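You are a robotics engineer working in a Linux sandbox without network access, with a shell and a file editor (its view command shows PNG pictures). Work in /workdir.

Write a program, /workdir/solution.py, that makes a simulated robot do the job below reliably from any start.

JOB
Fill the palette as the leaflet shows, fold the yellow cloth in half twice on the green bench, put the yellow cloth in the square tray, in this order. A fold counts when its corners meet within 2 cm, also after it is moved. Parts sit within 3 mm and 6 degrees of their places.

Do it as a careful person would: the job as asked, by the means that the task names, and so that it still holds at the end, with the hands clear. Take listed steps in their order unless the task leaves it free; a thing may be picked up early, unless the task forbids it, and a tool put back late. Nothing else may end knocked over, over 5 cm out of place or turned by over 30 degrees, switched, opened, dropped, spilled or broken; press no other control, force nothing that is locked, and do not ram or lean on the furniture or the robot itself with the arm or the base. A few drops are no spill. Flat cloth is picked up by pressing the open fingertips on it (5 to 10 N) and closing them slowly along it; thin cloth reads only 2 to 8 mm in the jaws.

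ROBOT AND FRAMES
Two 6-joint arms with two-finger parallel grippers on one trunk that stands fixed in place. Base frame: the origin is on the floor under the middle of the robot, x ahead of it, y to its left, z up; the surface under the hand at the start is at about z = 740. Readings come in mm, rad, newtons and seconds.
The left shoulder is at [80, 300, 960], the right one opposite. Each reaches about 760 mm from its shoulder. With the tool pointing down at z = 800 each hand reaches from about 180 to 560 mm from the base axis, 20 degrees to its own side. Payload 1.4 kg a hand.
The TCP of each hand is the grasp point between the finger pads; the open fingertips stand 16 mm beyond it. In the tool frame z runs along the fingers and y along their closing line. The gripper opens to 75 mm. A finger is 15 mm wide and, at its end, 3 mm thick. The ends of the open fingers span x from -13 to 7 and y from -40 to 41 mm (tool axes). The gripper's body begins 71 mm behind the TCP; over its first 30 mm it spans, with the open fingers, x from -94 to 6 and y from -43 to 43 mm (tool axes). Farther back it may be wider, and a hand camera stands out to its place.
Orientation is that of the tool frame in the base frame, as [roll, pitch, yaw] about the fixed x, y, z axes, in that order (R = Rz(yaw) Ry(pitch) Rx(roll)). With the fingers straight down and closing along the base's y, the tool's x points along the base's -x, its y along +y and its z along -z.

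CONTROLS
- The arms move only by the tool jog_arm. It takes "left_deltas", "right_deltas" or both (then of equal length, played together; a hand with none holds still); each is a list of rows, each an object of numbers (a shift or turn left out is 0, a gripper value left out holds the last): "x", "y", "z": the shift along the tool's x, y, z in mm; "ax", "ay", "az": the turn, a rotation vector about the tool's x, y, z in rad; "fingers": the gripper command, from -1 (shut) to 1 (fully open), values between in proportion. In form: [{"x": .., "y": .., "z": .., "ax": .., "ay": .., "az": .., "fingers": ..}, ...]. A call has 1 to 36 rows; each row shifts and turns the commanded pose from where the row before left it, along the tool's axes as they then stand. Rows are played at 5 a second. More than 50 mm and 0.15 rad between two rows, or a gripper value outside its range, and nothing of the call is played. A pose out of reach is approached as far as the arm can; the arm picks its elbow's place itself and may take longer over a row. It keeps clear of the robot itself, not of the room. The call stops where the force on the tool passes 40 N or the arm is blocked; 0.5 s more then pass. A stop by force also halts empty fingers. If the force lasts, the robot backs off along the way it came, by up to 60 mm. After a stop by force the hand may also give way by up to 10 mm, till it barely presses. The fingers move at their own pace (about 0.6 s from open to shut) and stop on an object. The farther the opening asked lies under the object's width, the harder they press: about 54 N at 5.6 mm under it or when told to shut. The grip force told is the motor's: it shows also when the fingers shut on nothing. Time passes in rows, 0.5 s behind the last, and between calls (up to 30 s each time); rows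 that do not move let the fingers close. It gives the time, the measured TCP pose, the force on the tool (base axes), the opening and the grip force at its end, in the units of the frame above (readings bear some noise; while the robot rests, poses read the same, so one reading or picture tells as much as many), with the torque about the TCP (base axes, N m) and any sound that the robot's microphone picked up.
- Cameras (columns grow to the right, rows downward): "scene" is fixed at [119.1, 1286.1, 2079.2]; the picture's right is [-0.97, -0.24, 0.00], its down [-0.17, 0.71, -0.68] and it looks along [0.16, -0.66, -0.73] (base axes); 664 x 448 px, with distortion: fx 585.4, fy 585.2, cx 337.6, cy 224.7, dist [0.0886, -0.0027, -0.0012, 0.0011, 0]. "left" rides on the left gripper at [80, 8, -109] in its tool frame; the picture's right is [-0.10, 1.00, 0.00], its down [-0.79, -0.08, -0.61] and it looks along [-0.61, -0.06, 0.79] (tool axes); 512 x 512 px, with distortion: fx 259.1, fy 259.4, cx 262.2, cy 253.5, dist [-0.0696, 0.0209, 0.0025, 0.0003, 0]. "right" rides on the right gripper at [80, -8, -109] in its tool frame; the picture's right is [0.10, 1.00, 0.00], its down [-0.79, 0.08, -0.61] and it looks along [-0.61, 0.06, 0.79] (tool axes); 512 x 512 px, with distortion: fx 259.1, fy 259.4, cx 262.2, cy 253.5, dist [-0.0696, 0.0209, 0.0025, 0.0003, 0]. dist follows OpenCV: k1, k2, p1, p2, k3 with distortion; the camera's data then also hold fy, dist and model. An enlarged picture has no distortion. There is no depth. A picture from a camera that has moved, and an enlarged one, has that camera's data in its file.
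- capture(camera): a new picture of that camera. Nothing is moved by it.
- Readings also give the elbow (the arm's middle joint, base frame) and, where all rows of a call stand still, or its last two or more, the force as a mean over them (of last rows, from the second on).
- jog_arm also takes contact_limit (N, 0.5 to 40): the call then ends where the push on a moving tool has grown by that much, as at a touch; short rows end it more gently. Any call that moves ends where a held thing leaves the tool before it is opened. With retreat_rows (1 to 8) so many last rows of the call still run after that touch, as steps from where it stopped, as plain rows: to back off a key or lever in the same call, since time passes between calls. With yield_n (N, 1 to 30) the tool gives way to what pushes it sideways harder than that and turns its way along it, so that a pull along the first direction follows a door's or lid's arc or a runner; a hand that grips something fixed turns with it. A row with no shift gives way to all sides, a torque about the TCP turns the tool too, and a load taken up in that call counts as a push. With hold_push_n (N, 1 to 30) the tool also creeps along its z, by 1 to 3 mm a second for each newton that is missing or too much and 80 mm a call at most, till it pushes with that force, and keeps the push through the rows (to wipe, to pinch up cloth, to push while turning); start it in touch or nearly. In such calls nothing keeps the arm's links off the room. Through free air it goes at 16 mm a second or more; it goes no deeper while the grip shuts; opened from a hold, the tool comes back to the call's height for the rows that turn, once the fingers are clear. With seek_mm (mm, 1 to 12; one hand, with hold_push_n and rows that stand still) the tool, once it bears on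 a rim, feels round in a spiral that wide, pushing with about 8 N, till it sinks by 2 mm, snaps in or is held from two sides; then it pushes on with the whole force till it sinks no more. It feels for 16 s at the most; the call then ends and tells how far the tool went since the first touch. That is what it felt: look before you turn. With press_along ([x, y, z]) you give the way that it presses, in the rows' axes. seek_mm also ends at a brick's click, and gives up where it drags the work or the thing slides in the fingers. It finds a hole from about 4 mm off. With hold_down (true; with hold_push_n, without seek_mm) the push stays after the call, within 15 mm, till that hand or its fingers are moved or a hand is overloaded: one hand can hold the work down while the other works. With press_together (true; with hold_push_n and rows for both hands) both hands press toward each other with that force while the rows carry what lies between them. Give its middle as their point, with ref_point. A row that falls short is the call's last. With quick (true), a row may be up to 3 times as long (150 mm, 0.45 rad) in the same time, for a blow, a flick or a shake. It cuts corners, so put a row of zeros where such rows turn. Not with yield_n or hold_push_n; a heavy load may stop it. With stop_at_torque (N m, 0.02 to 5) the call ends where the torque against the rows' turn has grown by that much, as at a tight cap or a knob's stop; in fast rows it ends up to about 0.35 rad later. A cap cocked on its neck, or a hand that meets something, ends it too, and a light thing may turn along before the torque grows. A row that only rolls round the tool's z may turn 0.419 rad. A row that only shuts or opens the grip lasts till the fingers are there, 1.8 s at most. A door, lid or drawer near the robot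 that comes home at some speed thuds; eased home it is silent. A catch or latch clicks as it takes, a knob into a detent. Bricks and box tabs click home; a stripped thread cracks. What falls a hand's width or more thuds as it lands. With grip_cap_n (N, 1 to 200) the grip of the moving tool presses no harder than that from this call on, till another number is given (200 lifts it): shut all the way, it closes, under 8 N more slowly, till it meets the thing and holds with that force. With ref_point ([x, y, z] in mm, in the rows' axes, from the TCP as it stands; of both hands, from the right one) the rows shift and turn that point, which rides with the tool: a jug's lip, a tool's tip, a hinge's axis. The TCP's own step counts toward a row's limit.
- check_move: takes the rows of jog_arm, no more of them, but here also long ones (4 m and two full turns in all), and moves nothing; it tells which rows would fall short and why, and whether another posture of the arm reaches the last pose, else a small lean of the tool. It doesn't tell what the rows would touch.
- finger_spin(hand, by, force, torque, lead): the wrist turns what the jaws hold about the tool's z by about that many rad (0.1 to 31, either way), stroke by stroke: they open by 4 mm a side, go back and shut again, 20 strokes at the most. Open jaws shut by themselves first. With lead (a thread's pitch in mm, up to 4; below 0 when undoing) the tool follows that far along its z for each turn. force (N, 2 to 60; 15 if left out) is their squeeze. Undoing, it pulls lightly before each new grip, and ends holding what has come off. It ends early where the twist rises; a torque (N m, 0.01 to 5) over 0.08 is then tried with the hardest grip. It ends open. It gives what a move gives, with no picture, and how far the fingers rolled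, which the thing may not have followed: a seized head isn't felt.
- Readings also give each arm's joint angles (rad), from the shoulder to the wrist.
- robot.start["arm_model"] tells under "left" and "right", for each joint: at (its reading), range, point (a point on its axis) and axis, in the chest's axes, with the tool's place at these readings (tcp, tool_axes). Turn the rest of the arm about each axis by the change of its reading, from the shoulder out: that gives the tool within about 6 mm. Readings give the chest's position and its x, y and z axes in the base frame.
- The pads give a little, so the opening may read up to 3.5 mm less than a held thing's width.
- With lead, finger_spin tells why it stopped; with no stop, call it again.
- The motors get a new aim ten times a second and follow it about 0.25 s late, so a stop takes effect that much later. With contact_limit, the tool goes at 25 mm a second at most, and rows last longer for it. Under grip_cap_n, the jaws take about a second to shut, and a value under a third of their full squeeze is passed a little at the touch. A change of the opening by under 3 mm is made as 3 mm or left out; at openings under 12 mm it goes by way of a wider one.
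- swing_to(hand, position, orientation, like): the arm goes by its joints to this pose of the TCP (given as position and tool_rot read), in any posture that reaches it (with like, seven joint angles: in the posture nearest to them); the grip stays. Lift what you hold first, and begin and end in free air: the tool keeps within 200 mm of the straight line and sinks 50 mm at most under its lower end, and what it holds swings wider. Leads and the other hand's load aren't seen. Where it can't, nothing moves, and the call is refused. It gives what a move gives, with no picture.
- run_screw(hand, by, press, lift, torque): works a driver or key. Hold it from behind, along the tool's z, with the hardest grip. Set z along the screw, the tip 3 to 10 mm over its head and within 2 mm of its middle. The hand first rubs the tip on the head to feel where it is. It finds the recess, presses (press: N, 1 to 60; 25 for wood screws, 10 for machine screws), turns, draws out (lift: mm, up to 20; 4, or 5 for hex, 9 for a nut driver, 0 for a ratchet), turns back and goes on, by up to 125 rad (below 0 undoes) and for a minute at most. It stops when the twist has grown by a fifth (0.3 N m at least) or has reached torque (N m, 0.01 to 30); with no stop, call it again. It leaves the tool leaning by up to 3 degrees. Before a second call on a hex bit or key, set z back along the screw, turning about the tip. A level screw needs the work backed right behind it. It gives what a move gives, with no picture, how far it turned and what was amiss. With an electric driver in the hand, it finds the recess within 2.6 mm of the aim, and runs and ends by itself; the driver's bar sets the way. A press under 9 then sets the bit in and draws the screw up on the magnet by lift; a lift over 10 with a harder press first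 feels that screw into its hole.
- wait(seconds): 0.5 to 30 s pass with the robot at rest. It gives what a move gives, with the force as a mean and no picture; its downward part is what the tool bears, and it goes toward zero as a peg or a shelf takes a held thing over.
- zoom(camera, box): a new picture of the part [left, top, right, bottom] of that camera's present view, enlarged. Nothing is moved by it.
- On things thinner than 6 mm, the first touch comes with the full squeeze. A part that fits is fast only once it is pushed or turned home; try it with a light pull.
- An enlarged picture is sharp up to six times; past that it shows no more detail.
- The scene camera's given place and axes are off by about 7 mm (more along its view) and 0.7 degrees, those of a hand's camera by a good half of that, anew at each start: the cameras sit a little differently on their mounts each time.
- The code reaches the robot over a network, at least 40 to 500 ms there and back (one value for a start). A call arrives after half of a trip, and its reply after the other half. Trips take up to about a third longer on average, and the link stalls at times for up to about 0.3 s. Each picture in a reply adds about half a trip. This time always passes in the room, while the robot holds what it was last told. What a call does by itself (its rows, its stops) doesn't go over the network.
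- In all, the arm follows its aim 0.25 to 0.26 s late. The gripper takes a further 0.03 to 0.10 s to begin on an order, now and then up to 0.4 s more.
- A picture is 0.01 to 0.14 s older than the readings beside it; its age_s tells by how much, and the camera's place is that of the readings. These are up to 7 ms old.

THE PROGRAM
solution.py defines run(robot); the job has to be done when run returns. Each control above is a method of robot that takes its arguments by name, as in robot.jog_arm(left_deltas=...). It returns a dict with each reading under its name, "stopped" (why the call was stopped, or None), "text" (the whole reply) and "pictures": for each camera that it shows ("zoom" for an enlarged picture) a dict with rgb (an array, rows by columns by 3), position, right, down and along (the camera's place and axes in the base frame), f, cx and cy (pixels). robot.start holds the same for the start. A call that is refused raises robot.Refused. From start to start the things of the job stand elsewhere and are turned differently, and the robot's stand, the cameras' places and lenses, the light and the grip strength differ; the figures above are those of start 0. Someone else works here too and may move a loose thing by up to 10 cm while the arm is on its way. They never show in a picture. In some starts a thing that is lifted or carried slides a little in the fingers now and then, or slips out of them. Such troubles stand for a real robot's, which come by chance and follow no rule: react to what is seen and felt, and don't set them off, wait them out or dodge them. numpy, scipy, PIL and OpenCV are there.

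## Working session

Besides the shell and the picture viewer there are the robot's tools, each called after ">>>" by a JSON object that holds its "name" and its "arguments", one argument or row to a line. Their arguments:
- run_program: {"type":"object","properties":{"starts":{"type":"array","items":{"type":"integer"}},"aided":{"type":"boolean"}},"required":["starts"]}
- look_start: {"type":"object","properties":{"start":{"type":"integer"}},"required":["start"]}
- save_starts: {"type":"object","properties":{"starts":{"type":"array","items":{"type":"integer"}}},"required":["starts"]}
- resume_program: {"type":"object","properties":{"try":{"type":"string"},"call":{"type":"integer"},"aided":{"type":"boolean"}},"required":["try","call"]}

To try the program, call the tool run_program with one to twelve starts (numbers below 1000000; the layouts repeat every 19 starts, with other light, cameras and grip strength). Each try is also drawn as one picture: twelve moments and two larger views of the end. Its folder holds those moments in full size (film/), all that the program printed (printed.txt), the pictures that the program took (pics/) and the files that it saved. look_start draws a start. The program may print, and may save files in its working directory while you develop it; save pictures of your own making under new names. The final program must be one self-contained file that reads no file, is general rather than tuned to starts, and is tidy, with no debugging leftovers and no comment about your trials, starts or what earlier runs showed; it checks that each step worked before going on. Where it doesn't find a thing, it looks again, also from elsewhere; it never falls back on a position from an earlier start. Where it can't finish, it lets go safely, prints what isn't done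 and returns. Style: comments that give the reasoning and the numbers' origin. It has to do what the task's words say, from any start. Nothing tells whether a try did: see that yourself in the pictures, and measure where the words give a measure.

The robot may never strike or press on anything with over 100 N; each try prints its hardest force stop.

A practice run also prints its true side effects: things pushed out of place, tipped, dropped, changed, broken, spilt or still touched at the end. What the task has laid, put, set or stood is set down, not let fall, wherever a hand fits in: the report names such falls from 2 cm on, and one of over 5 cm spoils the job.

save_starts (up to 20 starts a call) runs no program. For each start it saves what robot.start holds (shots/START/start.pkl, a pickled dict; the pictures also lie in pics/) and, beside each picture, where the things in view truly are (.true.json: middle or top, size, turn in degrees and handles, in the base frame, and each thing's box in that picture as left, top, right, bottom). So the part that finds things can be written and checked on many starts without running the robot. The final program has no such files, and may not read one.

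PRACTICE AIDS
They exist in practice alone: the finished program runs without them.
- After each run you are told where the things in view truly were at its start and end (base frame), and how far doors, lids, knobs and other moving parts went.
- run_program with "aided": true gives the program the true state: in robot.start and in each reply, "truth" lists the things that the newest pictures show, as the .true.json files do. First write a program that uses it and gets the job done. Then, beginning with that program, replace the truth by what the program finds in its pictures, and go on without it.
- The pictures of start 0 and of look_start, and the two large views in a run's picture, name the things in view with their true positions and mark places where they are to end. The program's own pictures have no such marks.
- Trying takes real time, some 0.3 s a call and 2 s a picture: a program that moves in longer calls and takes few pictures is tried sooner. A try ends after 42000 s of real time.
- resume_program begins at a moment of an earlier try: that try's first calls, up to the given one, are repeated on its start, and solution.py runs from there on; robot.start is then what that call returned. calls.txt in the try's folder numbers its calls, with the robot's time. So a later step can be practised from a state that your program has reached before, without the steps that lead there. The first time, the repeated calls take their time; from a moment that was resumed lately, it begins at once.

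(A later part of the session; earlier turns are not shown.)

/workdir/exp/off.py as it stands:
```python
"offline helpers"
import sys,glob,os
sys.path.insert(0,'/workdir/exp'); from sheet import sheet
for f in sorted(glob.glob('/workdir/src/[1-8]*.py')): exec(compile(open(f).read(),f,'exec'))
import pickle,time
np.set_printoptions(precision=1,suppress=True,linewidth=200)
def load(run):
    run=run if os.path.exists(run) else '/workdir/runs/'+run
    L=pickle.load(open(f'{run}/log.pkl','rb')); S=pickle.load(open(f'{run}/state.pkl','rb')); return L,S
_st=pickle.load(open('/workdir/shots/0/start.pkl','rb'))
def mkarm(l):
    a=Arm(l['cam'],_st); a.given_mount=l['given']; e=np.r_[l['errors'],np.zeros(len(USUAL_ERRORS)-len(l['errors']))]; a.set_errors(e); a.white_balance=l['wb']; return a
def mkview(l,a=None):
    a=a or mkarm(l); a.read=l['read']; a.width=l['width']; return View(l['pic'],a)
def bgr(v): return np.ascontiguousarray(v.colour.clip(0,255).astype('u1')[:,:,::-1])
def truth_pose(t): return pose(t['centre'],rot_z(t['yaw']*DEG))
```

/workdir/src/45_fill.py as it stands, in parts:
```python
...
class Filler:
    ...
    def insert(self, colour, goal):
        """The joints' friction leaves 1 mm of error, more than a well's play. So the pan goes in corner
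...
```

>>> {"name": "run_program", "arguments": {
  "starts": [0,2,3,9,13,16,17,14,19,21],
  "aided": true
}}

```text
start 0: the program ran to its end; ended at 81 s after 68 calls; force stops 0; side effects: quay tray was pushed out of place; picture: runs/021_start0/film.png
truly, at the start (base frame, mm): china palette middle [254.0, 324.0, 748.0], turned -87.0 degrees; yellow paint pan middle [501.0, 333.0, 749.0], turned 176.0 degrees; orange paint pan middle [309.0, 170.0, 749.0], turned 100.0 degrees; red paint pan middle [450.0, 298.0, 758.0], turned 0.0 degrees; purple paint pan middle [443.0, 368.0, 758.0], turned 105.0 degrees; blue paint pan middle [463.0, 200.0, 755.0], turned -171.0 degrees; green paint pan middle [395.0, 299.0, 758.0], turned 86.0 degrees; brown paint pan middle [467.0, 443.0, 758.0], turned 19.0 degrees; black paint pan middle [366.0, 158.0, 749.0], turned -22.0 degrees; yellow cloth middle [393.0, 13.0, 759.0], its own corners [[321.0, 6.0, 741.0], [405.0, -57.0, 741.0], [456.0, -59.0, 741.0], [457.0, 156.0, 741.0]], 27% lying open; green bench top [550.0, 250.0, 740.0], turned -90.0 degrees; square tray top [305.0, -291.0, 745.0], turned -82.0 degrees; pan board middle [415.0, 330.0, 744.0], turned -90.0 degrees; square tray middle [305.0, -291.0, 755.0], turned -82.0 degrees
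truly, at the end (base frame, mm): china palette middle [254.0, 324.0, 748.0], turned -87.0 degrees; yellow paint pan middle [501.0, 333.0, 749.0], turned 176.0 degrees; orange paint pan middle [309.0, 170.0, 749.0], turned 100.0 degrees; red paint pan middle [450.0, 298.0, 758.0], turned 0.0 degrees; purple paint pan middle [443.0, 368.0, 758.0], turned 105.0 degrees; blue paint pan middle [463.0, 200.0, 755.0], turned -171.0 degrees; green paint pan middle [395.0, 299.0, 758.0], turned 86.0 degrees; brown paint pan middle [467.0, 443.0, 758.0], turned 19.0 degrees; black paint pan middle [366.0, 158.0, 749.0], turned -22.0 degrees; yellow cloth middle [410.0, -83.0, 743.0], its own corners [[271.0, 89.0, 741.0], [248.0, -224.0, 741.0], [551.0, -241.0, 753.0], [560.0, 36.0, 741.0]], 93% lying open; green bench top [550.0, 250.0, 740.0], turned -90.0 degrees; square tray middle [307.0, -404.0, 755.0], turned -82.0 degrees; pan board middle [415.0, 330.0, 744.0], turned -90.0 degrees; palette leaflet middle [728.0, 270.0, 873.0], turned -108.0 degrees
rounds 1 True
EXC Disturbed("the hands can't get at the cloth's corners") [('main', 1998), ('fold', 1829)]
real 741 81.0

start 2: the program ran to its end; ended at 284 s after 177 calls; force stops 0; side effects: quay tray was pushed out of place; picture: runs/021_start2/film.png
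truly, at the start (base frame, mm): china palette middle [308.0, 375.0, 748.0], turned -95.0 degrees; yellow paint pan middle [577.0, 383.0, 749.0], turned 132.0 degrees; orange paint pan middle [397.0, 215.0, 749.0], turned -163.0 degrees; red paint pan middle [500.0, 348.0, 758.0], turned 0.0 degrees; purple paint pan middle [479.0, 419.0, 758.0], turned -91.0 degrees; blue paint pan middle [472.0, 226.0, 749.0], turned -121.0 degrees; green paint pan middle [441.0, 356.0, 758.0], turned 65.0 degrees; brown paint pan middle [548.0, 498.0, 754.0], turned 169.0 degrees; black paint pan middle [314.0, 205.0, 749.0], turned 27.0 degrees; yellow cloth middle [431.0, 45.0, 760.0], its own corners [[369.0, 46.0, 741.0], [443.0, -25.0, 741.0], [477.0, -25.0, 741.0], [461.0, 190.0, 741.0]], 28% lying open; green bench top [600.0, 300.0, 740.0], turned -90.0 degrees; square tray top [325.0, -214.0, 745.0], turned -85.0 degrees; square tray middle [325.0, -214.0, 755.0], turned -85.0 degrees; pan board middle [465.0, 380.0, 744.0], turned -90.0 degrees
truly, at the end (base frame, mm): china palette middle [308.0, 375.0, 748.0], turned -95.0 degrees; yellow paint pan middle [577.0, 383.0, 749.0], turned 132.0 degrees; orange paint pan middle [397.0, 215.0, 749.0], turned -163.0 degrees; red paint pan middle [500.0, 348.0, 758.0], turned 0.0 degrees; purple paint pan middle [479.0, 419.0, 758.0], turned -91.0 degrees; blue paint pan middle [472.0, 226.0, 749.0], turned -121.0 degrees; green paint pan middle [441.0, 356.0, 758.0], turned 65.0 degrees; brown paint pan middle [548.0, 498.0, 754.0], turned 169.0 degrees; yellow cloth middle [460.0, -26.0, 749.0], its own corners [[540.0, -107.0, 754.0], [308.0, -145.0, 741.0], [389.0, 140.0, 741.0], [549.0, 74.0, 745.0]], 57% lying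 open; green bench top [600.0, 300.0, 740.0], turned -90.0 degrees; square tray top [325.0, -299.0, 745.0], turned -86.0 degrees; pan board middle [465.0, 380.0, 744.0], turned -90.0 degrees; palette leaflet middle [785.0, 270.0, 873.0], turned -69.0 degrees; square tray middle [325.0, -299.0, 755.0], turned -86.0 degrees
EXC Disturbed('the hand fell short') [('main', 1990), ('see', 1966), ('see_cloth', 1624), ('move_both', 283)]
real 2921 283.9

start 3: the program ran to its end; ended at 321 s after 206 calls; force stops 0; side effects: quay tray was pushed out of place; picture: runs/021_start3/film.png
truly, at the start (base frame, mm): china palette middle [309.0, 355.0, 748.0], turned -91.0 degrees; yellow paint pan middle [500.0, 411.0, 758.0], turned -90.0 degrees; orange paint pan middle [378.0, 204.0, 749.0], turned 113.0 degrees; red paint pan middle [500.0, 348.0, 758.0], turned 0.0 degrees; purple paint pan middle [437.0, 459.0, 758.0], turned -100.0 degrees; blue paint pan middle [539.0, 290.0, 757.0], turned 59.0 degrees; green paint pan middle [430.0, 411.0, 758.0], turned 0.0 degrees; brown paint pan middle [524.0, 524.0, 753.0], turned -38.0 degrees; black paint pan middle [412.0, 355.0, 758.0], turned -69.0 degrees; yellow cloth middle [451.0, 120.0, 758.0], its own corners [[390.0, 145.0, 741.0], [445.0, 54.0, 741.0], [492.0, 32.0, 741.0], [565.0, 212.0, 741.0]], 25% lying open; green bench top [600.0, 300.0, 740.0], turned -90.0 degrees; square tray top [329.0, -214.0, 745.0], turned -93.0 degrees; pan board middle [465.0, 380.0, 744.0], turned -90.0 degrees; square tray middle [329.0, -214.0, 755.0], turned -93.0 degrees
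truly, at the end (base frame, mm): china palette middle [309.0, 355.0, 748.0], turned -91.0 degrees; yellow paint pan middle [500.0, 411.0, 758.0], turned -90.0 degrees; orange paint pan middle [378.0, 204.0, 749.0], turned 113.0 degrees; red paint pan middle [500.0, 348.0, 758.0], turned 0.0 degrees; purple paint pan middle [437.0, 459.0, 758.0], turned -100.0 degrees; blue paint pan middle [539.0, 290.0, 757.0], turned 59.0 degrees; green paint pan middle [430.0, 411.0, 758.0], turned 0.0 degrees; brown paint pan middle [524.0, 524.0, 753.0], turned -38.0 degrees; black paint pan middle [412.0, 355.0, 758.0], turned -69.0 degrees; yellow cloth middle [495.0, 19.0, 754.0], its own corners [[543.0, -104.0, 744.0], [393.0, -41.0, 741.0], [468.0, 160.0, 753.0], [483.0, 61.0, 757.0]], 29% lying open; green bench top [600.0, 300.0, 740.0], turned -90.0 degrees; square tray top [329.0, -295.0, 745.0], turned -93.0 degrees; square tray middle [329.0, -295.0, 755.0], turned -93.0 degrees; pan board middle [465.0, 380.0, 744.0], turned -90.0 degrees; palette leaflet middle [746.0, 364.0, 873.0], turned -96.0 degrees
rounds 5 False
real 2874 320.2

start 9: the program ran to its end; ended at 287 s after 192 calls; force stops 0; side effects: quay tray was pushed out of place; picture: runs/021_start9/film.png
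truly, at the start (base frame, mm): china palette middle [354.0, 339.0, 748.0], turned -90.0 degrees; yellow paint pan middle [645.0, 393.0, 749.0], turned -19.0 degrees; orange paint pan middle [433.0, 200.0, 749.0], turned -57.0 degrees; red paint pan middle [541.0, 381.0, 758.0], turned -19.0 degrees; purple paint pan middle [480.0, 474.0, 758.0], turned -90.0 degrees; blue paint pan middle [550.0, 285.0, 758.0], turned -90.0 degrees; green paint pan middle [502.0, 204.0, 749.0], turned -137.0 degrees; brown paint pan middle [569.0, 480.0, 758.0], turned -53.0 degrees; black paint pan middle [480.0, 348.0, 758.0], turned -90.0 degrees; yellow cloth middle [432.0, 95.0, 759.0], its own corners [[364.0, 108.0, 741.0], [425.0, 18.0, 741.0], [474.0, 13.0, 741.0], [548.0, 186.0, 743.0]], 24% lying open; green bench top [650.0, 300.0, 740.0], turned -90.0 degrees; square tray top [395.0, -236.0, 745.0], turned -99.0 degrees; pan board middle [515.0, 380.0, 744.0], turned -90.0 degrees; square tray middle [395.0, -236.0, 755.0], turned -99.0 degrees
truly, at the end (base frame, mm): china palette middle [354.0, 339.0, 748.0], turned -90.0 degrees; yellow paint pan middle [645.0, 393.0, 749.0], turned -19.0 degrees; orange paint pan middle [433.0, 200.0, 749.0], turned -57.0 degrees; red paint pan middle [541.0, 381.0, 758.0], turned -19.0 degrees; purple paint pan middle [480.0, 474.0, 758.0], turned -90.0 degrees; blue paint pan middle [550.0, 285.0, 758.0], turned -90.0 degrees; green paint pan middle [502.0, 205.0, 749.0], turned -136.0 degrees; brown paint pan middle [569.0, 480.0, 758.0], turned -53.0 degrees; black paint pan middle [480.0, 348.0, 758.0], turned -90.0 degrees; yellow cloth middle [445.0, -1.0, 745.0], its own corners [[282.0, 136.0, 741.0], [369.0,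 -130.0, 749.0], [499.0, -138.0, 746.0], [507.0, 57.0, 748.0]], 72% lying open; green bench top [650.0, 300.0, 740.0], turned -90.0 degrees; square tray top [396.0, -308.0, 745.0], turned -98.0 degrees; square tray middle [396.0, -308.0, 755.0], turned -98.0 degrees; pan board middle [515.0, 380.0, 744.0], turned -90.0 degrees
rounds 5 False
real 2603 286.8

start 13: the program ran to its end; ended at 226 s after 180 calls; force stops 0; side effects: quay tray was pushed out of place; picture: runs/021_start13/film.png
truly, at the start (base frame, mm): china palette middle [255.0, 420.0, 748.0], turned -90.0 degrees; yellow paint pan middle [546.0, 397.0, 749.0], turned -39.0 degrees; orange paint pan middle [370.0, 258.0, 749.0], turned -64.0 degrees; red paint pan middle [481.0, 353.0, 758.0], turned 84.0 degrees; purple paint pan middle [380.0, 524.0, 758.0], turned -90.0 degrees; blue paint pan middle [437.0, 274.0, 749.0], turned 174.0 degrees; green paint pan middle [389.0, 447.0, 758.0], turned 32.0 degrees; brown paint pan middle [450.0, 524.0, 758.0], turned -90.0 degrees; black paint pan middle [306.0, 261.0, 749.0], turned 117.0 degrees; yellow cloth middle [414.0, 134.0, 762.0], its own corners [[350.0, 165.0, 741.0], [386.0, 59.0, 741.0], [440.0, 40.0, 741.0], [502.0, 245.0, 741.0]], 27% lying open; green bench top [550.0, 350.0, 740.0], turned -90.0 degrees; square tray top [283.0, -150.0, 745.0], turned -87.0 degrees; square tray middle [283.0, -150.0, 755.0], turned -87.0 degrees; pan board middle [415.0, 430.0, 744.0], turned -90.0 degrees
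truly, at the end (base frame, mm): china palette middle [255.0, 420.0, 748.0], turned -90.0 degrees; yellow paint pan middle [546.0, 397.0, 749.0], turned -39.0 degrees; orange paint pan middle [370.0, 258.0, 749.0], turned -64.0 degrees; red paint pan middle [481.0, 353.0, 758.0], turned 84.0 degrees; purple paint pan middle [380.0, 524.0, 758.0], turned -90.0 degrees; blue paint pan middle [437.0, 274.0, 749.0], turned 174.0 degrees; green paint pan middle [389.0, 447.0, 758.0], turned 32.0 degrees; brown paint pan middle [450.0, 524.0, 758.0], turned -90.0 degrees; black paint pan middle [306.0, 261.0, 749.0], turned 117.0 degrees; yellow cloth middle [400.0, 13.0, 741.0], its own corners [[237.0, 159.0, 741.0], [255.0, -156.0, 741.0], [556.0, -125.0, 742.0], [540.0, 171.0, 741.0]], 97% lying open; green bench top [550.0, 350.0, 740.0], turned -90.0 degrees; square tray top [284.0, -280.0, 745.0], turned -88.0 degrees; square tray middle [284.0, -280.0, 755.0], turned -88.0 degrees; pan board middle [415.0, 430.0, 744.0], turned -90.0 degrees; palette leaflet middle [733.0, 390.0, 873.0], turned -86.0 degrees
rounds 4 True
EXC Disturbed("the hands can't get at the cloth's corners") [('main', 1998), ('fold', 1829)]
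real 2030 225.8

start 16: the program ran to its end; ended at 350 s after 207 calls; force stops 0; side effects: quay tray was pushed out of place; quay cloth is still touched; picture: runs/021_start16/film.png
truly, at the start (base frame, mm): china palette middle [355.0, 309.0, 748.0], turned -91.0 degrees; yellow paint pan middle [643.0, 360.0, 749.0], turned 142.0 degrees; orange paint pan middle [454.0, 265.0, 758.0], turned -107.0 degrees; red paint pan middle [525.0, 361.0, 758.0], turned -42.0 degrees; purple paint pan middle [473.0, 458.0, 758.0], turned -123.0 degrees; blue paint pan middle [543.0, 240.0, 758.0], turned -95.0 degrees; green paint pan middle [520.0, 179.0, 749.0], turned 113.0 degrees; brown paint pan middle [563.0, 464.0, 755.0], turned 175.0 degrees; black paint pan middle [448.0, 165.0, 749.0], turned 49.0 degrees; yellow cloth middle [425.0, -11.0, 760.0], its own corners [[358.0, 8.0, 741.0], [421.0, -82.0, 741.0], [465.0, -92.0, 741.0], [516.0, 102.0, 744.0]], 23% lying open; green bench top [650.0, 250.0, 740.0], turned -90.0 degrees; square tray top [412.0, -235.0, 745.0], turned -93.0 degrees; pan board middle [516.0, 337.0, 744.0], turned -95.0 degrees; square tray middle [412.0, -235.0, 755.0], turned -93.0 degrees
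truly, at the end (base frame, mm): china palette middle [355.0, 309.0, 748.0], turned -91.0 degrees; yellow paint pan middle [643.0, 360.0, 749.0], turned 142.0 degrees; orange paint pan middle [454.0, 265.0, 758.0], turned -107.0 degrees; red paint pan middle [525.0, 361.0, 758.0], turned -42.0 degrees; purple paint pan middle [473.0, 458.0, 758.0], turned -123.0 degrees; blue paint pan middle [543.0, 240.0, 758.0], turned -95.0 degrees; green paint pan middle [520.0, 179.0, 749.0], turned 113.0 degrees; brown paint pan middle [563.0, 464.0, 755.0], turned 175.0 degrees; black paint pan middle [448.0, 167.0, 749.0], turned 48.0 degrees; yellow cloth middle [427.0, -23.0, 747.0], its own corners [[563.0, 59.0, 741.0], [552.0, -145.0, 752.0], [303.0, -175.0, 740.0], [281.0, 129.0, 741.0]], 74% lying open; green bench top [650.0, 250.0, 740.0], turned -90.0 degrees; square tray middle [413.0, -334.0, 755.0], turned -93.0 degrees; pan board middle [516.0, 337.0, 744.0], turned -95.0 degrees
EXC KeyboardInterrupt('watchdog time') [('main', 1993), ('spread', 1781), ('take', 1736), ('catch', 1721), ('pinch', 888), ('send', 235), ('g', 1898)]
real 3001 350.1

start 17: the program ran to its end; ended at 284 s after 190 calls; force stops 0; side effects: none; picture: runs/021_start17/film.png
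truly, at the start (base frame, mm): china palette middle [309.0, 359.0, 748.0], turned -91.0 degrees; yellow paint pan middle [580.0, 375.0, 749.0], turned -27.0 degrees; orange paint pan middle [412.0, 269.0, 758.0], turned -54.0 degrees; red paint pan middle [497.0, 315.0, 758.0], turned 63.0 degrees; purple paint pan middle [452.0, 475.0, 758.0], turned -3.0 degrees; blue paint pan middle [514.0, 245.0, 754.0], turned -35.0 degrees; green paint pan middle [430.0, 411.0, 758.0], turned 0.0 degrees; brown paint pan middle [518.0, 493.0, 758.0], turned 167.0 degrees; black paint pan middle [412.0, 319.0, 758.0], turned -81.0 degrees; yellow cloth middle [447.0, 95.0, 759.0], its own corners [[380.0, 107.0, 741.0], [446.0, 21.0, 741.0], [498.0, 16.0, 741.0], [501.0, 206.0, 755.0]], 24% lying open; green bench top [600.0, 300.0, 740.0], turned -90.0 degrees; square tray top [351.0, -249.0, 745.0], turned -79.0 degrees; pan board middle [465.0, 380.0, 744.0], turned -90.0 degrees; square tray middle [351.0, -249.0, 755.0], turned -79.0 degrees; palette leaflet middle [754.0, 392.0, 873.0], turned -83.0 degrees
truly, at the end (base frame, mm): china palette middle [309.0, 359.0, 748.0], turned -91.0 degrees; yellow paint pan middle [580.0, 375.0, 749.0], turned -27.0 degrees; orange paint pan middle [412.0, 269.0, 758.0], turned -54.0 degrees; red paint pan middle [497.0, 315.0, 758.0], turned 63.0 degrees; purple paint pan middle [452.0, 475.0, 758.0], turned -3.0 degrees; blue paint pan middle [514.0, 245.0, 754.0], turned -35.0 degrees; green paint pan middle [430.0, 411.0, 758.0], turned 0.0 degrees; brown paint pan middle [518.0, 493.0, 758.0], turned 167.0 degrees; black paint pan middle [412.0, 319.0, 758.0], turned -81.0 degrees; yellow cloth middle [473.0, 5.0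, 747.0], its own corners [[418.0, 2.0, 741.0], [359.0, -133.0, 741.0], [514.0, -106.0, 750.0], [480.0, 98.0, 744.0]], 44% lying open; green bench top [600.0, 300.0, 740.0], turned -90.0 degrees; square tray top [354.0, -291.0, 745.0], turned -80.0 degrees; square tray middle [354.0, -291.0, 755.0], turned -80.0 degrees; pan board middle [465.0, 380.0, 744.0], turned -90.0 degrees; palette leaflet middle [754.0, 392.0, 873.0], turned -83.0 degrees
rounds 5 False
real 2771 283.9

start 14: the program ran to its end; ended at 84 s after 62 calls; force stops 0; side effects: quay cloth on the floor; quay tray was pushed out of place; picture: runs/021_start14/film.png
truly, at the start (base frame, mm): china palette middle [305.0, 358.0, 748.0], turned -90.0 degrees; yellow paint pan middle [477.0, 335.0, 758.0], turned -20.0 degrees; orange paint pan middle [409.0, 321.0, 758.0], turned -132.0 degrees; red paint pan middle [595.0, 449.0, 749.0], turned -150.0 degrees; purple paint pan middle [403.0, 521.0, 758.0], turned -8.0 degrees; blue paint pan middle [503.0, 401.0, 758.0], turned 39.0 degrees; green paint pan middle [436.0, 452.0, 758.0], turned -143.0 degrees; brown paint pan middle [500.0, 524.0, 758.0], turned -90.0 degrees; black paint pan middle [434.0, 251.0, 749.0], turned -42.0 degrees; yellow cloth middle [472.0, 133.0, 760.0], its own corners [[409.0, 143.0, 741.0], [489.0, 73.0, 741.0], [540.0, 74.0, 741.0], [497.0, 280.0, 742.0]], 28% lying open; green bench top [600.0, 350.0, 740.0], turned -90.0 degrees; square tray top [352.0, -205.0, 745.0], turned -82.0 degrees; pan board middle [465.0, 430.0, 744.0], turned -90.0 degrees; square tray middle [352.0, -205.0, 755.0], turned -82.0 degrees
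truly, at the end (base frame, mm): china palette middle [305.0, 358.0, 748.0], turned -90.0 degrees; yellow paint pan middle [477.0, 335.0, 758.0], turned -20.0 degrees; orange paint pan middle [409.0, 321.0, 758.0], turned -132.0 degrees; red paint pan middle [595.0, 449.0, 749.0], turned -150.0 degrees; purple paint pan middle [403.0, 521.0, 758.0], turned -8.0 degrees; blue paint pan middle [503.0, 401.0, 758.0], turned 39.0 degrees; green paint pan middle [436.0, 452.0, 758.0], turned -143.0 degrees; brown paint pan middle [500.0, 524.0, 758.0], turned -90.0 degrees; black paint pan middle [434.0, 251.0, 749.0], turned -42.0 degrees; yellow cloth middle [190.0, -8.0, 53.0], its own corners [[228.0, 148.0, 1.0], [303.0, -58.0, 2.0], [95.0, -168.0, 47.0], [153.0, -10.0, 94.0]], 33% lying open; green bench top [600.0, 350.0, 740.0], turned -90.0 degrees; square tray top [354.0, -286.0, 745.0], turned -83.0 degrees; square tray middle [354.0, -286.0, 755.0], turned -83.0 degrees
EXC Disturbed('the hand fell short') [('main', 1994), ('let_go', 1740), ('move_both', 283)]
real 814 83.8

start 19: the program ran to its end; ended at 120 s after 79 calls; force stops 0; side effects: quay tray was pushed out of place; picture: runs/021_start19/film.png
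truly, at the start (base frame, mm): china palette middle [254.0, 324.0, 748.0], turned -87.0 degrees; yellow paint pan middle [501.0, 333.0, 749.0], turned 176.0 degrees; orange paint pan middle [309.0, 170.0, 749.0], turned 100.0 degrees; red paint pan middle [450.0, 298.0, 758.0], turned 0.0 degrees; purple paint pan middle [443.0, 368.0, 758.0], turned 105.0 degrees; blue paint pan middle [463.0, 200.0, 755.0], turned -171.0 degrees; green paint pan middle [395.0, 299.0, 758.0], turned 86.0 degrees; brown paint pan middle [467.0, 443.0, 758.0], turned 19.0 degrees; black paint pan middle [366.0, 158.0, 749.0], turned -22.0 degrees; yellow cloth middle [393.0, 13.0, 759.0], its own corners [[321.0, 6.0, 741.0], [405.0, -57.0, 741.0], [456.0, -59.0, 741.0], [457.0, 156.0, 741.0]], 27% lying open; green bench top [550.0, 250.0, 740.0], turned -90.0 degrees; square tray top [305.0, -291.0, 745.0], turned -82.0 degrees; pan board middle [415.0, 330.0, 744.0], turned -90.0 degrees; square tray middle [305.0, -291.0, 755.0], turned -82.0 degrees
truly, at the end (base frame, mm): china palette middle [254.0, 324.0, 748.0], turned -87.0 degrees; yellow paint pan middle [501.0, 333.0, 749.0], turned 176.0 degrees; orange paint pan middle [309.0, 170.0, 749.0], turned 100.0 degrees; red paint pan middle [450.0, 298.0, 758.0], turned 0.0 degrees; purple paint pan middle [443.0, 368.0, 758.0], turned 105.0 degrees; blue paint pan middle [463.0, 200.0, 755.0], turned -171.0 degrees; green paint pan middle [395.0, 299.0, 758.0], turned 86.0 degrees; brown paint pan middle [467.0, 443.0, 758.0], turned 19.0 degrees; black paint pan middle [366.0, 158.0, 749.0], turned -22.0 degrees; yellow cloth middle [406.0, -73.0, 742.0], its own corners [[259.0, 93.0, 741.0], [249.0, -216.0,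 741.0], [555.0, -229.0, 750.0], [558.0, 47.0, 741.0]], 94% lying open; green bench top [550.0, 250.0, 740.0], turned -90.0 degrees; square tray top [307.0, -401.0, 745.0], turned -82.0 degrees; palette leaflet middle [728.0, 270.0, 873.0], turned -108.0 degrees; square tray middle [307.0, -401.0, 755.0], turned -82.0 degrees; pan board middle [415.0, 330.0, 744.0], turned -90.0 degrees
rounds 1 True
EXC Disturbed('a pose is out of reach') [('main', 1998), ('fold', 1830), ('take', 1736), ('catch', 1721), ('pinch', 881), ('move', 286), ('move_both', 281), ('play', 248)]
real 906 118.1

start 21: the program ran to its end; ended at 90 s after 74 calls; force stops 0; side effects: quay tray was pushed out of place; picture: runs/021_start21/film.png
truly, at the start (base frame, mm): china palette middle [308.0, 375.0, 748.0], turned -95.0 degrees; yellow paint pan middle [577.0, 383.0, 749.0], turned 132.0 degrees; orange paint pan middle [397.0, 215.0, 749.0], turned -163.0 degrees; red paint pan middle [500.0, 348.0, 758.0], turned 0.0 degrees; purple paint pan middle [479.0, 419.0, 758.0], turned -91.0 degrees; blue paint pan middle [472.0, 226.0, 749.0], turned -121.0 degrees; green paint pan middle [441.0, 356.0, 758.0], turned 65.0 degrees; brown paint pan middle [548.0, 498.0, 754.0], turned 169.0 degrees; black paint pan middle [314.0, 205.0, 749.0], turned 27.0 degrees; yellow cloth middle [431.0, 45.0, 760.0], its own corners [[369.0, 46.0, 741.0], [443.0, -25.0, 741.0], [477.0, -25.0, 741.0], [461.0, 190.0, 741.0]], 28% lying open; green bench top [600.0, 300.0, 740.0], turned -90.0 degrees; square tray top [325.0, -214.0, 745.0], turned -85.0 degrees; pan board middle [465.0, 380.0, 744.0], turned -90.0 degrees; square tray middle [325.0, -214.0, 755.0], turned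 -85.0 degrees
truly, at the end (base frame, mm): china palette middle [308.0, 375.0, 748.0], turned -95.0 degrees; yellow paint pan middle [577.0, 383.0, 749.0], turned 132.0 degrees; orange paint pan middle [397.0, 215.0, 749.0], turned -163.0 degrees; red paint pan middle [500.0, 348.0, 758.0], turned 0.0 degrees; purple paint pan middle [479.0, 419.0, 758.0], turned -91.0 degrees; blue paint pan middle [472.0, 226.0, 749.0], turned -121.0 degrees; green paint pan middle [441.0, 356.0, 758.0], turned 65.0 degrees; brown paint pan middle [548.0, 498.0, 754.0], turned 169.0 degrees; black paint pan middle [314.0, 205.0, 749.0], turned 27.0 degrees; yellow cloth middle [220.0, -46.0, 735.0], its own corners [[170.0, -52.0, 597.0], [217.0, -100.0, 741.0], [248.0, 53.0, 741.0], [202.0, 114.0, 741.0]], 32% lying open; green bench top [600.0, 300.0, 740.0], turned -90.0 degrees; square tray top [327.0, -300.0, 745.0], turned -86.0 degrees; square tray middle [327.0, -300.0, 755.0], turned -86.0 degrees
EXC Disturbed('the hand fell short') [('main', 1994), ('let_go', 1740), ('move_both', 283)]
real 961 89.8
```

```bash
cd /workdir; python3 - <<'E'
import json,glob,numpy as np
R=[]
for f in sorted(glob.glob('runs/021_*/trials.txt')):
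    for l in open(f): p=json.loads(l); p['s']=f.split('start')[1].split('/')[0]; R.append(p)
for t in (0,1.5,3):
    for clean in (1,0):
        r=[p for p in R if p['tilt']==t and (p['doubt']<1.2)==clean]
        print(t,'clean' if clean else 'other',len(r),sum(p['w1']>1.65 for p in r),sorted(p['w1'] for p in r),'slid',np.round(np.mean([p['slid'] for p in r]),1))
E
grep -h "call .*jog_arm" runs/021_start*/notes.txt | cut -c1-230 | head -20; for s in 14 21; do grep -v '^     ' runs/021_start$s/notes.txt | cut -c1-150 | tail -12; done; python3 exp/rounds.py 21 0,2,3,9,13,16,17,19 260
```

```text
0 clean 22 15 [0.0, 0.0, 0.0, 0.0, 0.8, 1.3, 1.6, 1.9, 1.9, 1.9, 2.0, 2.2, 2.3, 2.3, 2.3, 2.3, 2.3, 2.3, 2.5, 2.7, 3.4, 4.0] slid 16.7
0 other 8 8 [1.9, 2.2, 2.3, 2.4, 3.4, 3.4, 3.4, 4.2] slid 6.7
1.5 clean 17 10 [0.0, 0.0, 0.0, 0.0, 0.0, 0.0, 0.4, 1.8, 2.0, 2.2, 2.3, 2.6, 2.8, 2.8, 3.1, 3.5, 3.8] slid 14.0
1.5 other 7 7 [2.2, 2.2, 2.3, 2.4, 2.8, 4.0, 7.8] slid 10.1
3 clean 13 5 [0.0, 0.0, 0.0, 0.0, 0.0, 0.0, 0.0, 1.6, 2.0, 2.1, 2.3, 2.3, 2.8] slid 12.6
3 other 6 6 [1.9, 2.6, 2.7, 3.1, 3.6, 3.6] slid 15.1
  call 84 jog_arm None [('left hand out of reach, approached as far as the arm can', "row 12 (row 12: the arm would meet the robot's body; short by 0.0 mm and 0.0 rad)")]
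  call 60 jog_arm None [('left hand out of reach, approached as far as the arm can', 'row 3 (row 3: the arm would meet the other arm; short by 9.0 mm and 0.0 rad)'), ('right hand out of reach, approached as far as the arm can', 'r
  call 62 jog_arm None [('left hand out of reach, approached as far as the arm can', 'row 1 (row 1: the arm would meet the other arm; short by 23.0 mm and 0.017 rad)'), ('right hand out of reach, approached as far as the arm can',
  call 132 jog_arm stopped in row 18 (right hand): the held thing left the tool; the commanded pose is now the measured one [('stopped in row 18 (right hand)', 'the held thing left the tool; the commanded pose is now the measured 
  call 177 jog_arm None [('right hand out of reach, approached as far as the arm can', 'row 5 (row 5: the arm would meet the other arm; short by 8.0 mm and 0.035 rad)')]
  call 72 jog_arm None [('left hand out of reach, approached as far as the arm can', 'row 2 (row 2: the arm would meet the other arm; short by 3.0 mm and 0.0 rad)')]
  call 74 jog_arm None [('left hand out of reach, approached as far as the arm can', 'row 1 (row 1: the arm would meet the other arm; short by 13.0 mm and 0.017 rad)')]
  area 0.29 True [252.1 153.3 252.1 153.3] call 43 log 16 t 43.7
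FLAT False False
PAIR [array([500.6, 283.6, 740. ]), array([406. , 161.6, 740. ])] [19, 95]
  sight right [406.  161.6 740. ] None true [  3.  -18.6   1. ]
  pinch r tilt 0.0 3.4 3.4 [[-28, 9, 46]]
  sight left [500.6 283.6 740. ] [-5.8 17.3  0. ] true [-6.6 13.4  1. ]
  pinch l tilt 3.0 2.3 2.3 [[1, -6, 18]]
   stretch 112.0 67.1
  hang [[213, 3, 1072], [158, -104, 935], [222, -14, 833], [243, 80, 1050]] d [ 86 150 182 233 237 240] 0.15 1087.0
  call 60 jog_arm None [('left hand out of reach, approached as far as the arm can', 'row 3 (row 3: the arm would meet the other arm; short by 9.0 mm 
TROUBLE the hand fell short
  call 62 jog_arm None [('left hand out of reach, approached as far as the arm can', 'row 1 (row 1: the arm would meet the other arm; short by 23.0 mm
PAIR [array([462.5, 192.4, 740. ]), array([363.4,  83.4, 740. ])] [18, 65]
  sight right [363.4  83.4 740. ] None true [  5.6 -37.4   1. ]
  pinch r tilt 3.0 2.1 2.1 [[23, -15, 3]]
  sight left [462.5 192.4 740. ] None true [5.5 8.6 1. ]
  pinch l tilt 3.0 1.6 1.6 [[-6, -12, 18]]
  sight left [462.5 192.4 740. ] [17.7 -3.8  0. ] true [17.5 -6.4  1. ]
  pinch l tilt 0.0 2.3 2.3 [[4, -9, 19]]
   stretch 112.0 68.6
  hang [[168, -27, 993], [244, -105, 845], [252, 26, 821], [238, 71, 1047]] d [132 133 184 199 231 268] 0.15 1078.0
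  call 72 jog_arm None [('left hand out of reach, approached as far as the arm can', 'row 2 (row 2: the arm would meet the other arm; short by 3.0 mm 
TROUBLE the hand fell short
  call 74 jog_arm None [('left hand out of reach, approached as far as the arm can', 'row 1 (row 1: the arm would meet the other arm; short by 13.0 mm
```

View /workdir/v/a.png

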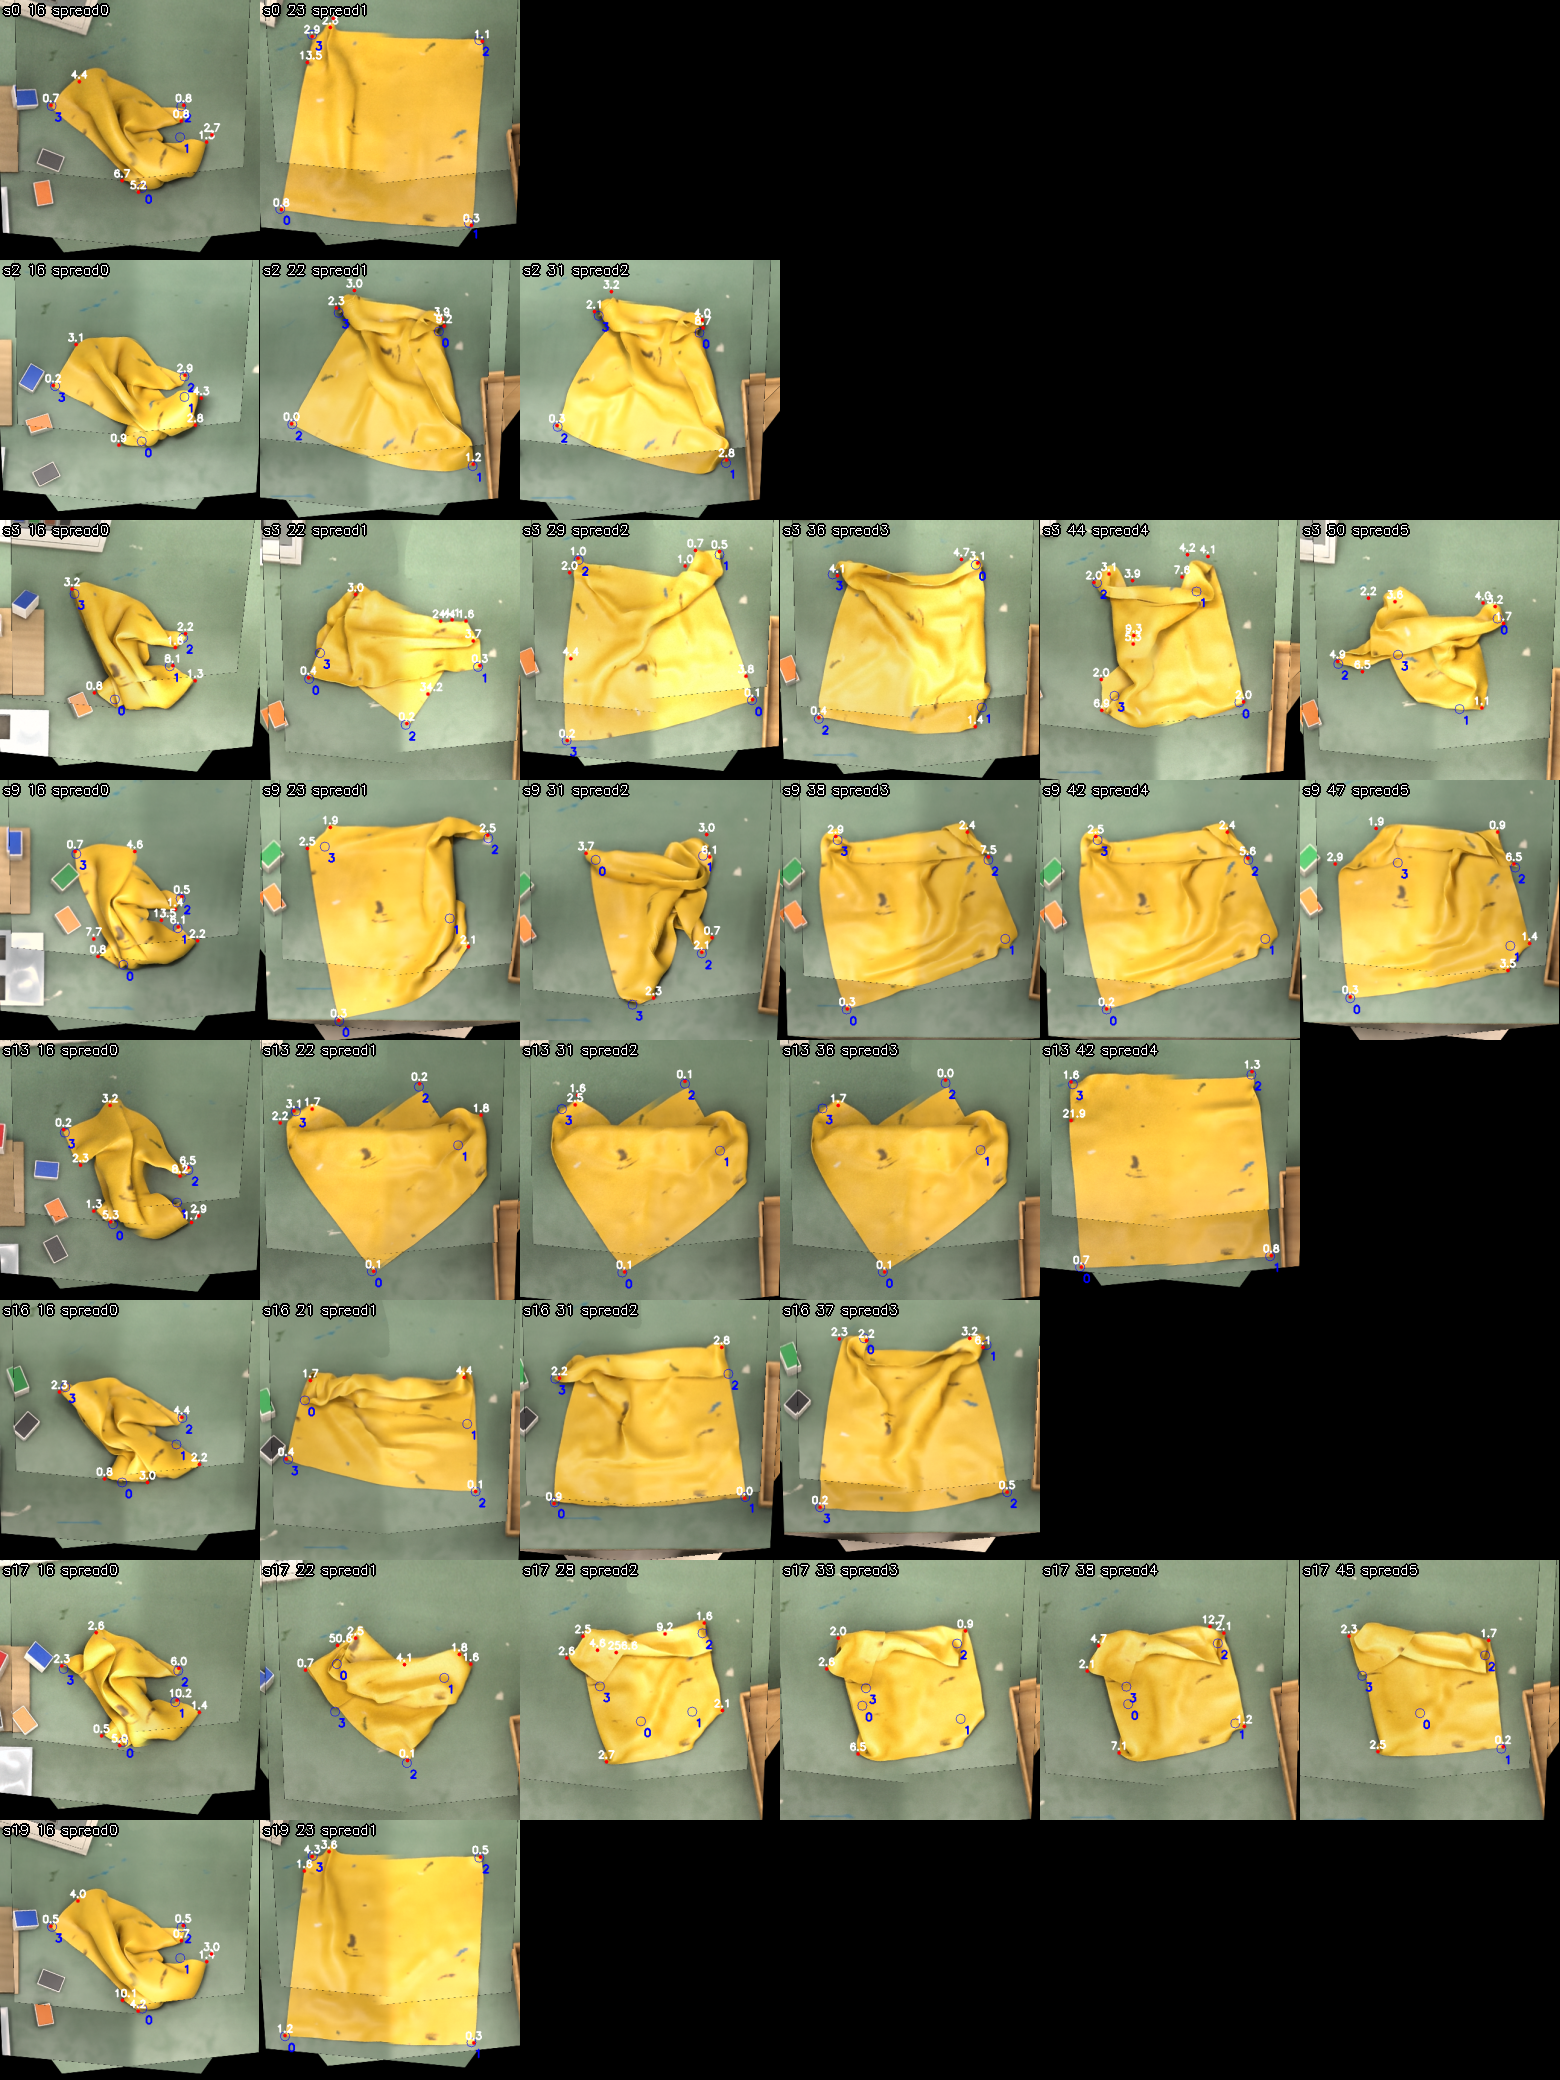

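```bash
cd /workdir
python3 - <<'E'
import json,glob,numpy as np,pickle,sys
sys.path.insert(0,'exp'); from sheet import sheet
R=[]
for f in sorted(glob.glob('runs/021_*/trials.txt')):
    for l in open(f): p=json.loads(l); p['s']=f.split('start')[1].split('/')[0]; R.append(p)
R=[p for p in R if p['doubt']<1.2]; R.sort(key=lambda p:(p['w1']>1.65,p['tilt']))
for p in R: print(p['s'],p['log'],p['arm'],int(p['x']),int(p['y']),'att',int(p['attempt']),'tilt',p['tilt'],'lean',p['lean'],'slid',p['slid'],'zp',p['zp'],'w',p['w0'],p['w1'],p['held'])
E
```

```text
16 22.0 r 381 -165 att 0 tilt 0.0 lean 0.0 slid 16.0 zp 0.0 w 0.0 0.0 [[2, -38, 18]]
2 24.0 l 359 125 att 1 tilt 0.0 lean 0.0 slid 12.5 zp 3.6 w 1.3 1.3 [[2, -3, 20]]
2 26.0 l 358 123 att 3 tilt 0.0 lean 0.0 slid 11.8 zp 3.7 w 0.8 0.8 [[-1, -4, 20]]
2 31.0 l 361 120 att 0 tilt 0.0 lean 0.3 slid 23.3 zp 5.6 w 0.0 0.0 [[-2, -33, 22]]
2 32.0 l 361 120 att 1 tilt 0.0 lean 0.3 slid 21.3 zp 5.7 w 0.0 0.0 [[-7, -42, 24]]
2 34.0 l 361 120 att 3 tilt 0.0 lean 0.3 slid 22.0 zp 5.5 w 0.0 0.0 [[-17, -45, 27]]
9 24.0 l 241 95 att 0 tilt 0.0 lean 0.0 slid 14.4 zp 4.5 w 1.6 1.6 [[-2, -12, 23]]
13 23.0 r 286 36 att 0 tilt 1.5 lean 0.1 slid 15.5 zp 1.2 w 0.0 0.0 [[4, -4, 17]]
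13 26.0 r 291 42 att 3 tilt 1.5 lean 0.1 slid 12.9 zp 1.1 w 0.0 0.0 [[-7, -39, 18]]
16 30.0 l 315 120 att 0 tilt 1.5 lean 0.0 slid 14.4 zp 4.1 w 0.0 0.0 [[0, -29, 17]]
16 37.0 r 307 -178 att 0 tilt 1.5 lean 0.0 slid 13.8 zp 0.8 w 0.0 0.0 [[3, -42, 23]]
2 23.0 l 359 125 att 0 tilt 1.5 lean 0.0 slid 13.4 zp 3.8 w 0.4 0.4 [[0, -5, 20]]
2 25.0 l 360 121 att 2 tilt 1.5 lean 0.0 slid 13.0 zp 3.9 w 0.0 0.0 [[0, -4, 20]]
2 33.0 l 361 120 att 2 tilt 1.5 lean 0.3 slid 24.0 zp 5.4 w 0.0 0.0 [[-15, -44, 24]]
13 24.0 r 291 42 att 1 tilt 3.0 lean 0.1 slid 15.4 zp 1.1 w 0.0 0.0 [[1, -34, 16]]
13 25.0 r 291 42 att 2 tilt 3.0 lean 0.1 slid 14.2 zp 1.3 w 0.0 0.0 [[-3, -34, 16]]
16 23.0 r 378 -160 att 1 tilt 3.0 lean 0.0 slid 17.8 zp 0.3 w 0.0 0.0 [[4, -24, 17]]
16 24.0 r 378 -157 att 2 tilt 3.0 lean 0.0 slid 17.7 zp 0.2 w 0.0 0.0 [[6, -15, 17]]
16 30.0 l 315 120 att 1 tilt 3.0 lean 0.0 slid 13.5 zp 4.3 w 0.0 0.0 [[0, -33, 13]]
16 38.0 r 303 -177 att 1 tilt 3.0 lean 0.0 slid 16.1 zp 1.0 w 0.0 0.0 [[3, -40, 24]]
21 16.0 l 462 192 att 0 tilt 3.0 lean 0.0 slid 12.6 zp 2.5 w 1.6 1.6 [[-6, -12, 18]]
3 37.0 l 306 156 att 0 tilt 3.0 lean 0.0 slid 14.0 zp 3.7 w 0.0 0.0 [[2, -36, 23]]
16 21.0 l 438 143 att 0 tilt 0.0 lean 0.0 slid 11.3 zp 3.3 w 2.3 2.3 [[3, -19, 18]]
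16 25.0 r 379 -150 att 3 tilt 0.0 lean 0.0 slid 15.4 zp -0.5 w 2.6 2.5 [[-2, -1, 18]]
16 30.0 l 315 120 att 2 tilt 0.0 lean 0.0 slid 20.4 zp 3.7 w 1.9 1.9 [[-4, 0, 2]]
16 31.0 r 324 -195 att 0 tilt 0.0 lean 0.0 slid 13.3 zp 0.2 w 2.3 2.3 [[-1, -4, 23]]
17 16.0 l 389 142 att 0 tilt 0.0 lean 0.5 slid 17.7 zp 8.9 w 4.0 4.0 [[15, -6, 37]]
17 21.0 l 533 170 att 0 tilt 0.0 lean 0.1 slid 11.0 zp 3.6 w 2.0 2.0 [[-18, 9, 19]]
19 17.0 l 457 158 att 0 tilt 0.0 lean 0.1 slid 15.9 zp 2.1 w 3.4 3.4 [[8, -9, 19]]
2 15.0 r 363 83 att 0 tilt 0.0 lean 0.6 slid 17.1 zp 5.5 w 2.7 2.7 [[25, 3, 6]]
2 16.0 l 462 192 att 0 tilt 0.0 lean 0.1 slid 13.7 zp 2.9 w 2.3 2.3 [[-6, -8, 19]]
21 17.0 l 480 188 att 1 tilt 0.0 lean 0.0 slid 11.5 zp 2.1 w 2.3 2.3 [[4, -9, 19]]
3 22.0 r 465 -128 att 0 tilt 0.0 lean 0.1 slid 23.3 zp 0.8 w 2.3 2.3 [[2, -10, 17]]
3 23.0 l 369 -17 att 0 tilt 0.0 lean 0.6 slid 27.5 zp 6.2 w 1.9 1.9 [[-6, -2, 0]]
3 30.0 r 321 -166 att 0 tilt 0.0 lean 0.2 slid 16.7 zp 1.3 w 1.9 1.9 [[2, -1, 17]]
3 38.0 l 310 152 att 1 tilt 0.0 lean 0.0 slid 14.3 zp 3.3 w 2.3 2.3 [[5, -5, 22]]
9 25.0 l 243 92 att 1 tilt 0.0 lean 0.0 slid 16.8 zp 4.9 w 2.2 2.2 [[5, -2, 23]]
0 16.0 r 454 -59 att 0 tilt 1.5 lean 0.3 slid 11.0 zp 0.6 w 1.8 1.8 [[-1, -6, 17]]
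0 17.0 l 455 156 att 0 tilt 1.5 lean 0.0 slid 13.4 zp 1.9 w 2.8 2.8 [[-3, -8, 18]]
13 16.0 l 500 247 att 0 tilt 1.5 lean 0.0 slid 6.1 zp -1.4 w 2.6 2.6 [[4, -6, 17]]
16 15.0 l 363 37 att 0 tilt 1.5 lean 0.2 slid 18.9 zp 8.4 w 4.7 3.5 [[11, -19, 26]]
17 22.0 r 382 7 att 0 tilt 1.5 lean 0.1 slid 23.8 zp 0.7 w 2.8 2.8 [[-1, -10, 16]]
17 32.0 r 550 -95 att 0 tilt 1.5 lean 0.1 slid 8.2 zp -0.1 w 3.8 3.8 [[8, -2, 10]]
19 16.0 r 453 -60 att 0 tilt 1.5 lean 0.3 slid 10.5 zp 0.4 w 2.0 2.0 [[-2, -5, 18]]
3 16.0 l 406 182 att 0 tilt 1.5 lean 0.0 slid 16.3 zp 5.8 w 2.3 2.3 [[20, -12, 23]]
9 16.0 l 552 187 att 0 tilt 1.5 lean 0.1 slid 7.3 zp 2.7 w 2.2 2.2 [[8, -2, 18]]
9 32.0 r 427 -108 att 0 tilt 1.5 lean 0.0 slid 15.3 zp 1.8 w 3.1 3.1 [[27, -4, 8]]
13 36.0 r 589 -51 att 0 tilt 3.0 lean 0.6 slid -1.2 zp -0.6 w 2.2 2.0 [[-1, -2, -2]]
14 16.0 l 494 300 att 0 tilt 3.0 lean 0.0 slid 12.2 zp 1.1 w 2.3 2.3 [[1, -6, 18]]
21 15.0 r 363 83 att 0 tilt 3.0 lean 0.6 slid 20.5 zp 4.7 w 2.1 2.1 [[23, -15, 3]]
3 29.0 l 256 143 att 0 tilt 3.0 lean 0.0 slid 11.3 zp 4.1 w 2.3 2.3 [[4, -8, 26]]
9 17.0 r 475 9 att 0 tilt 3.0 lean 0.5 slid 0.0 zp 2.0 w 2.8 2.8 [[18, -1, 10]]
```

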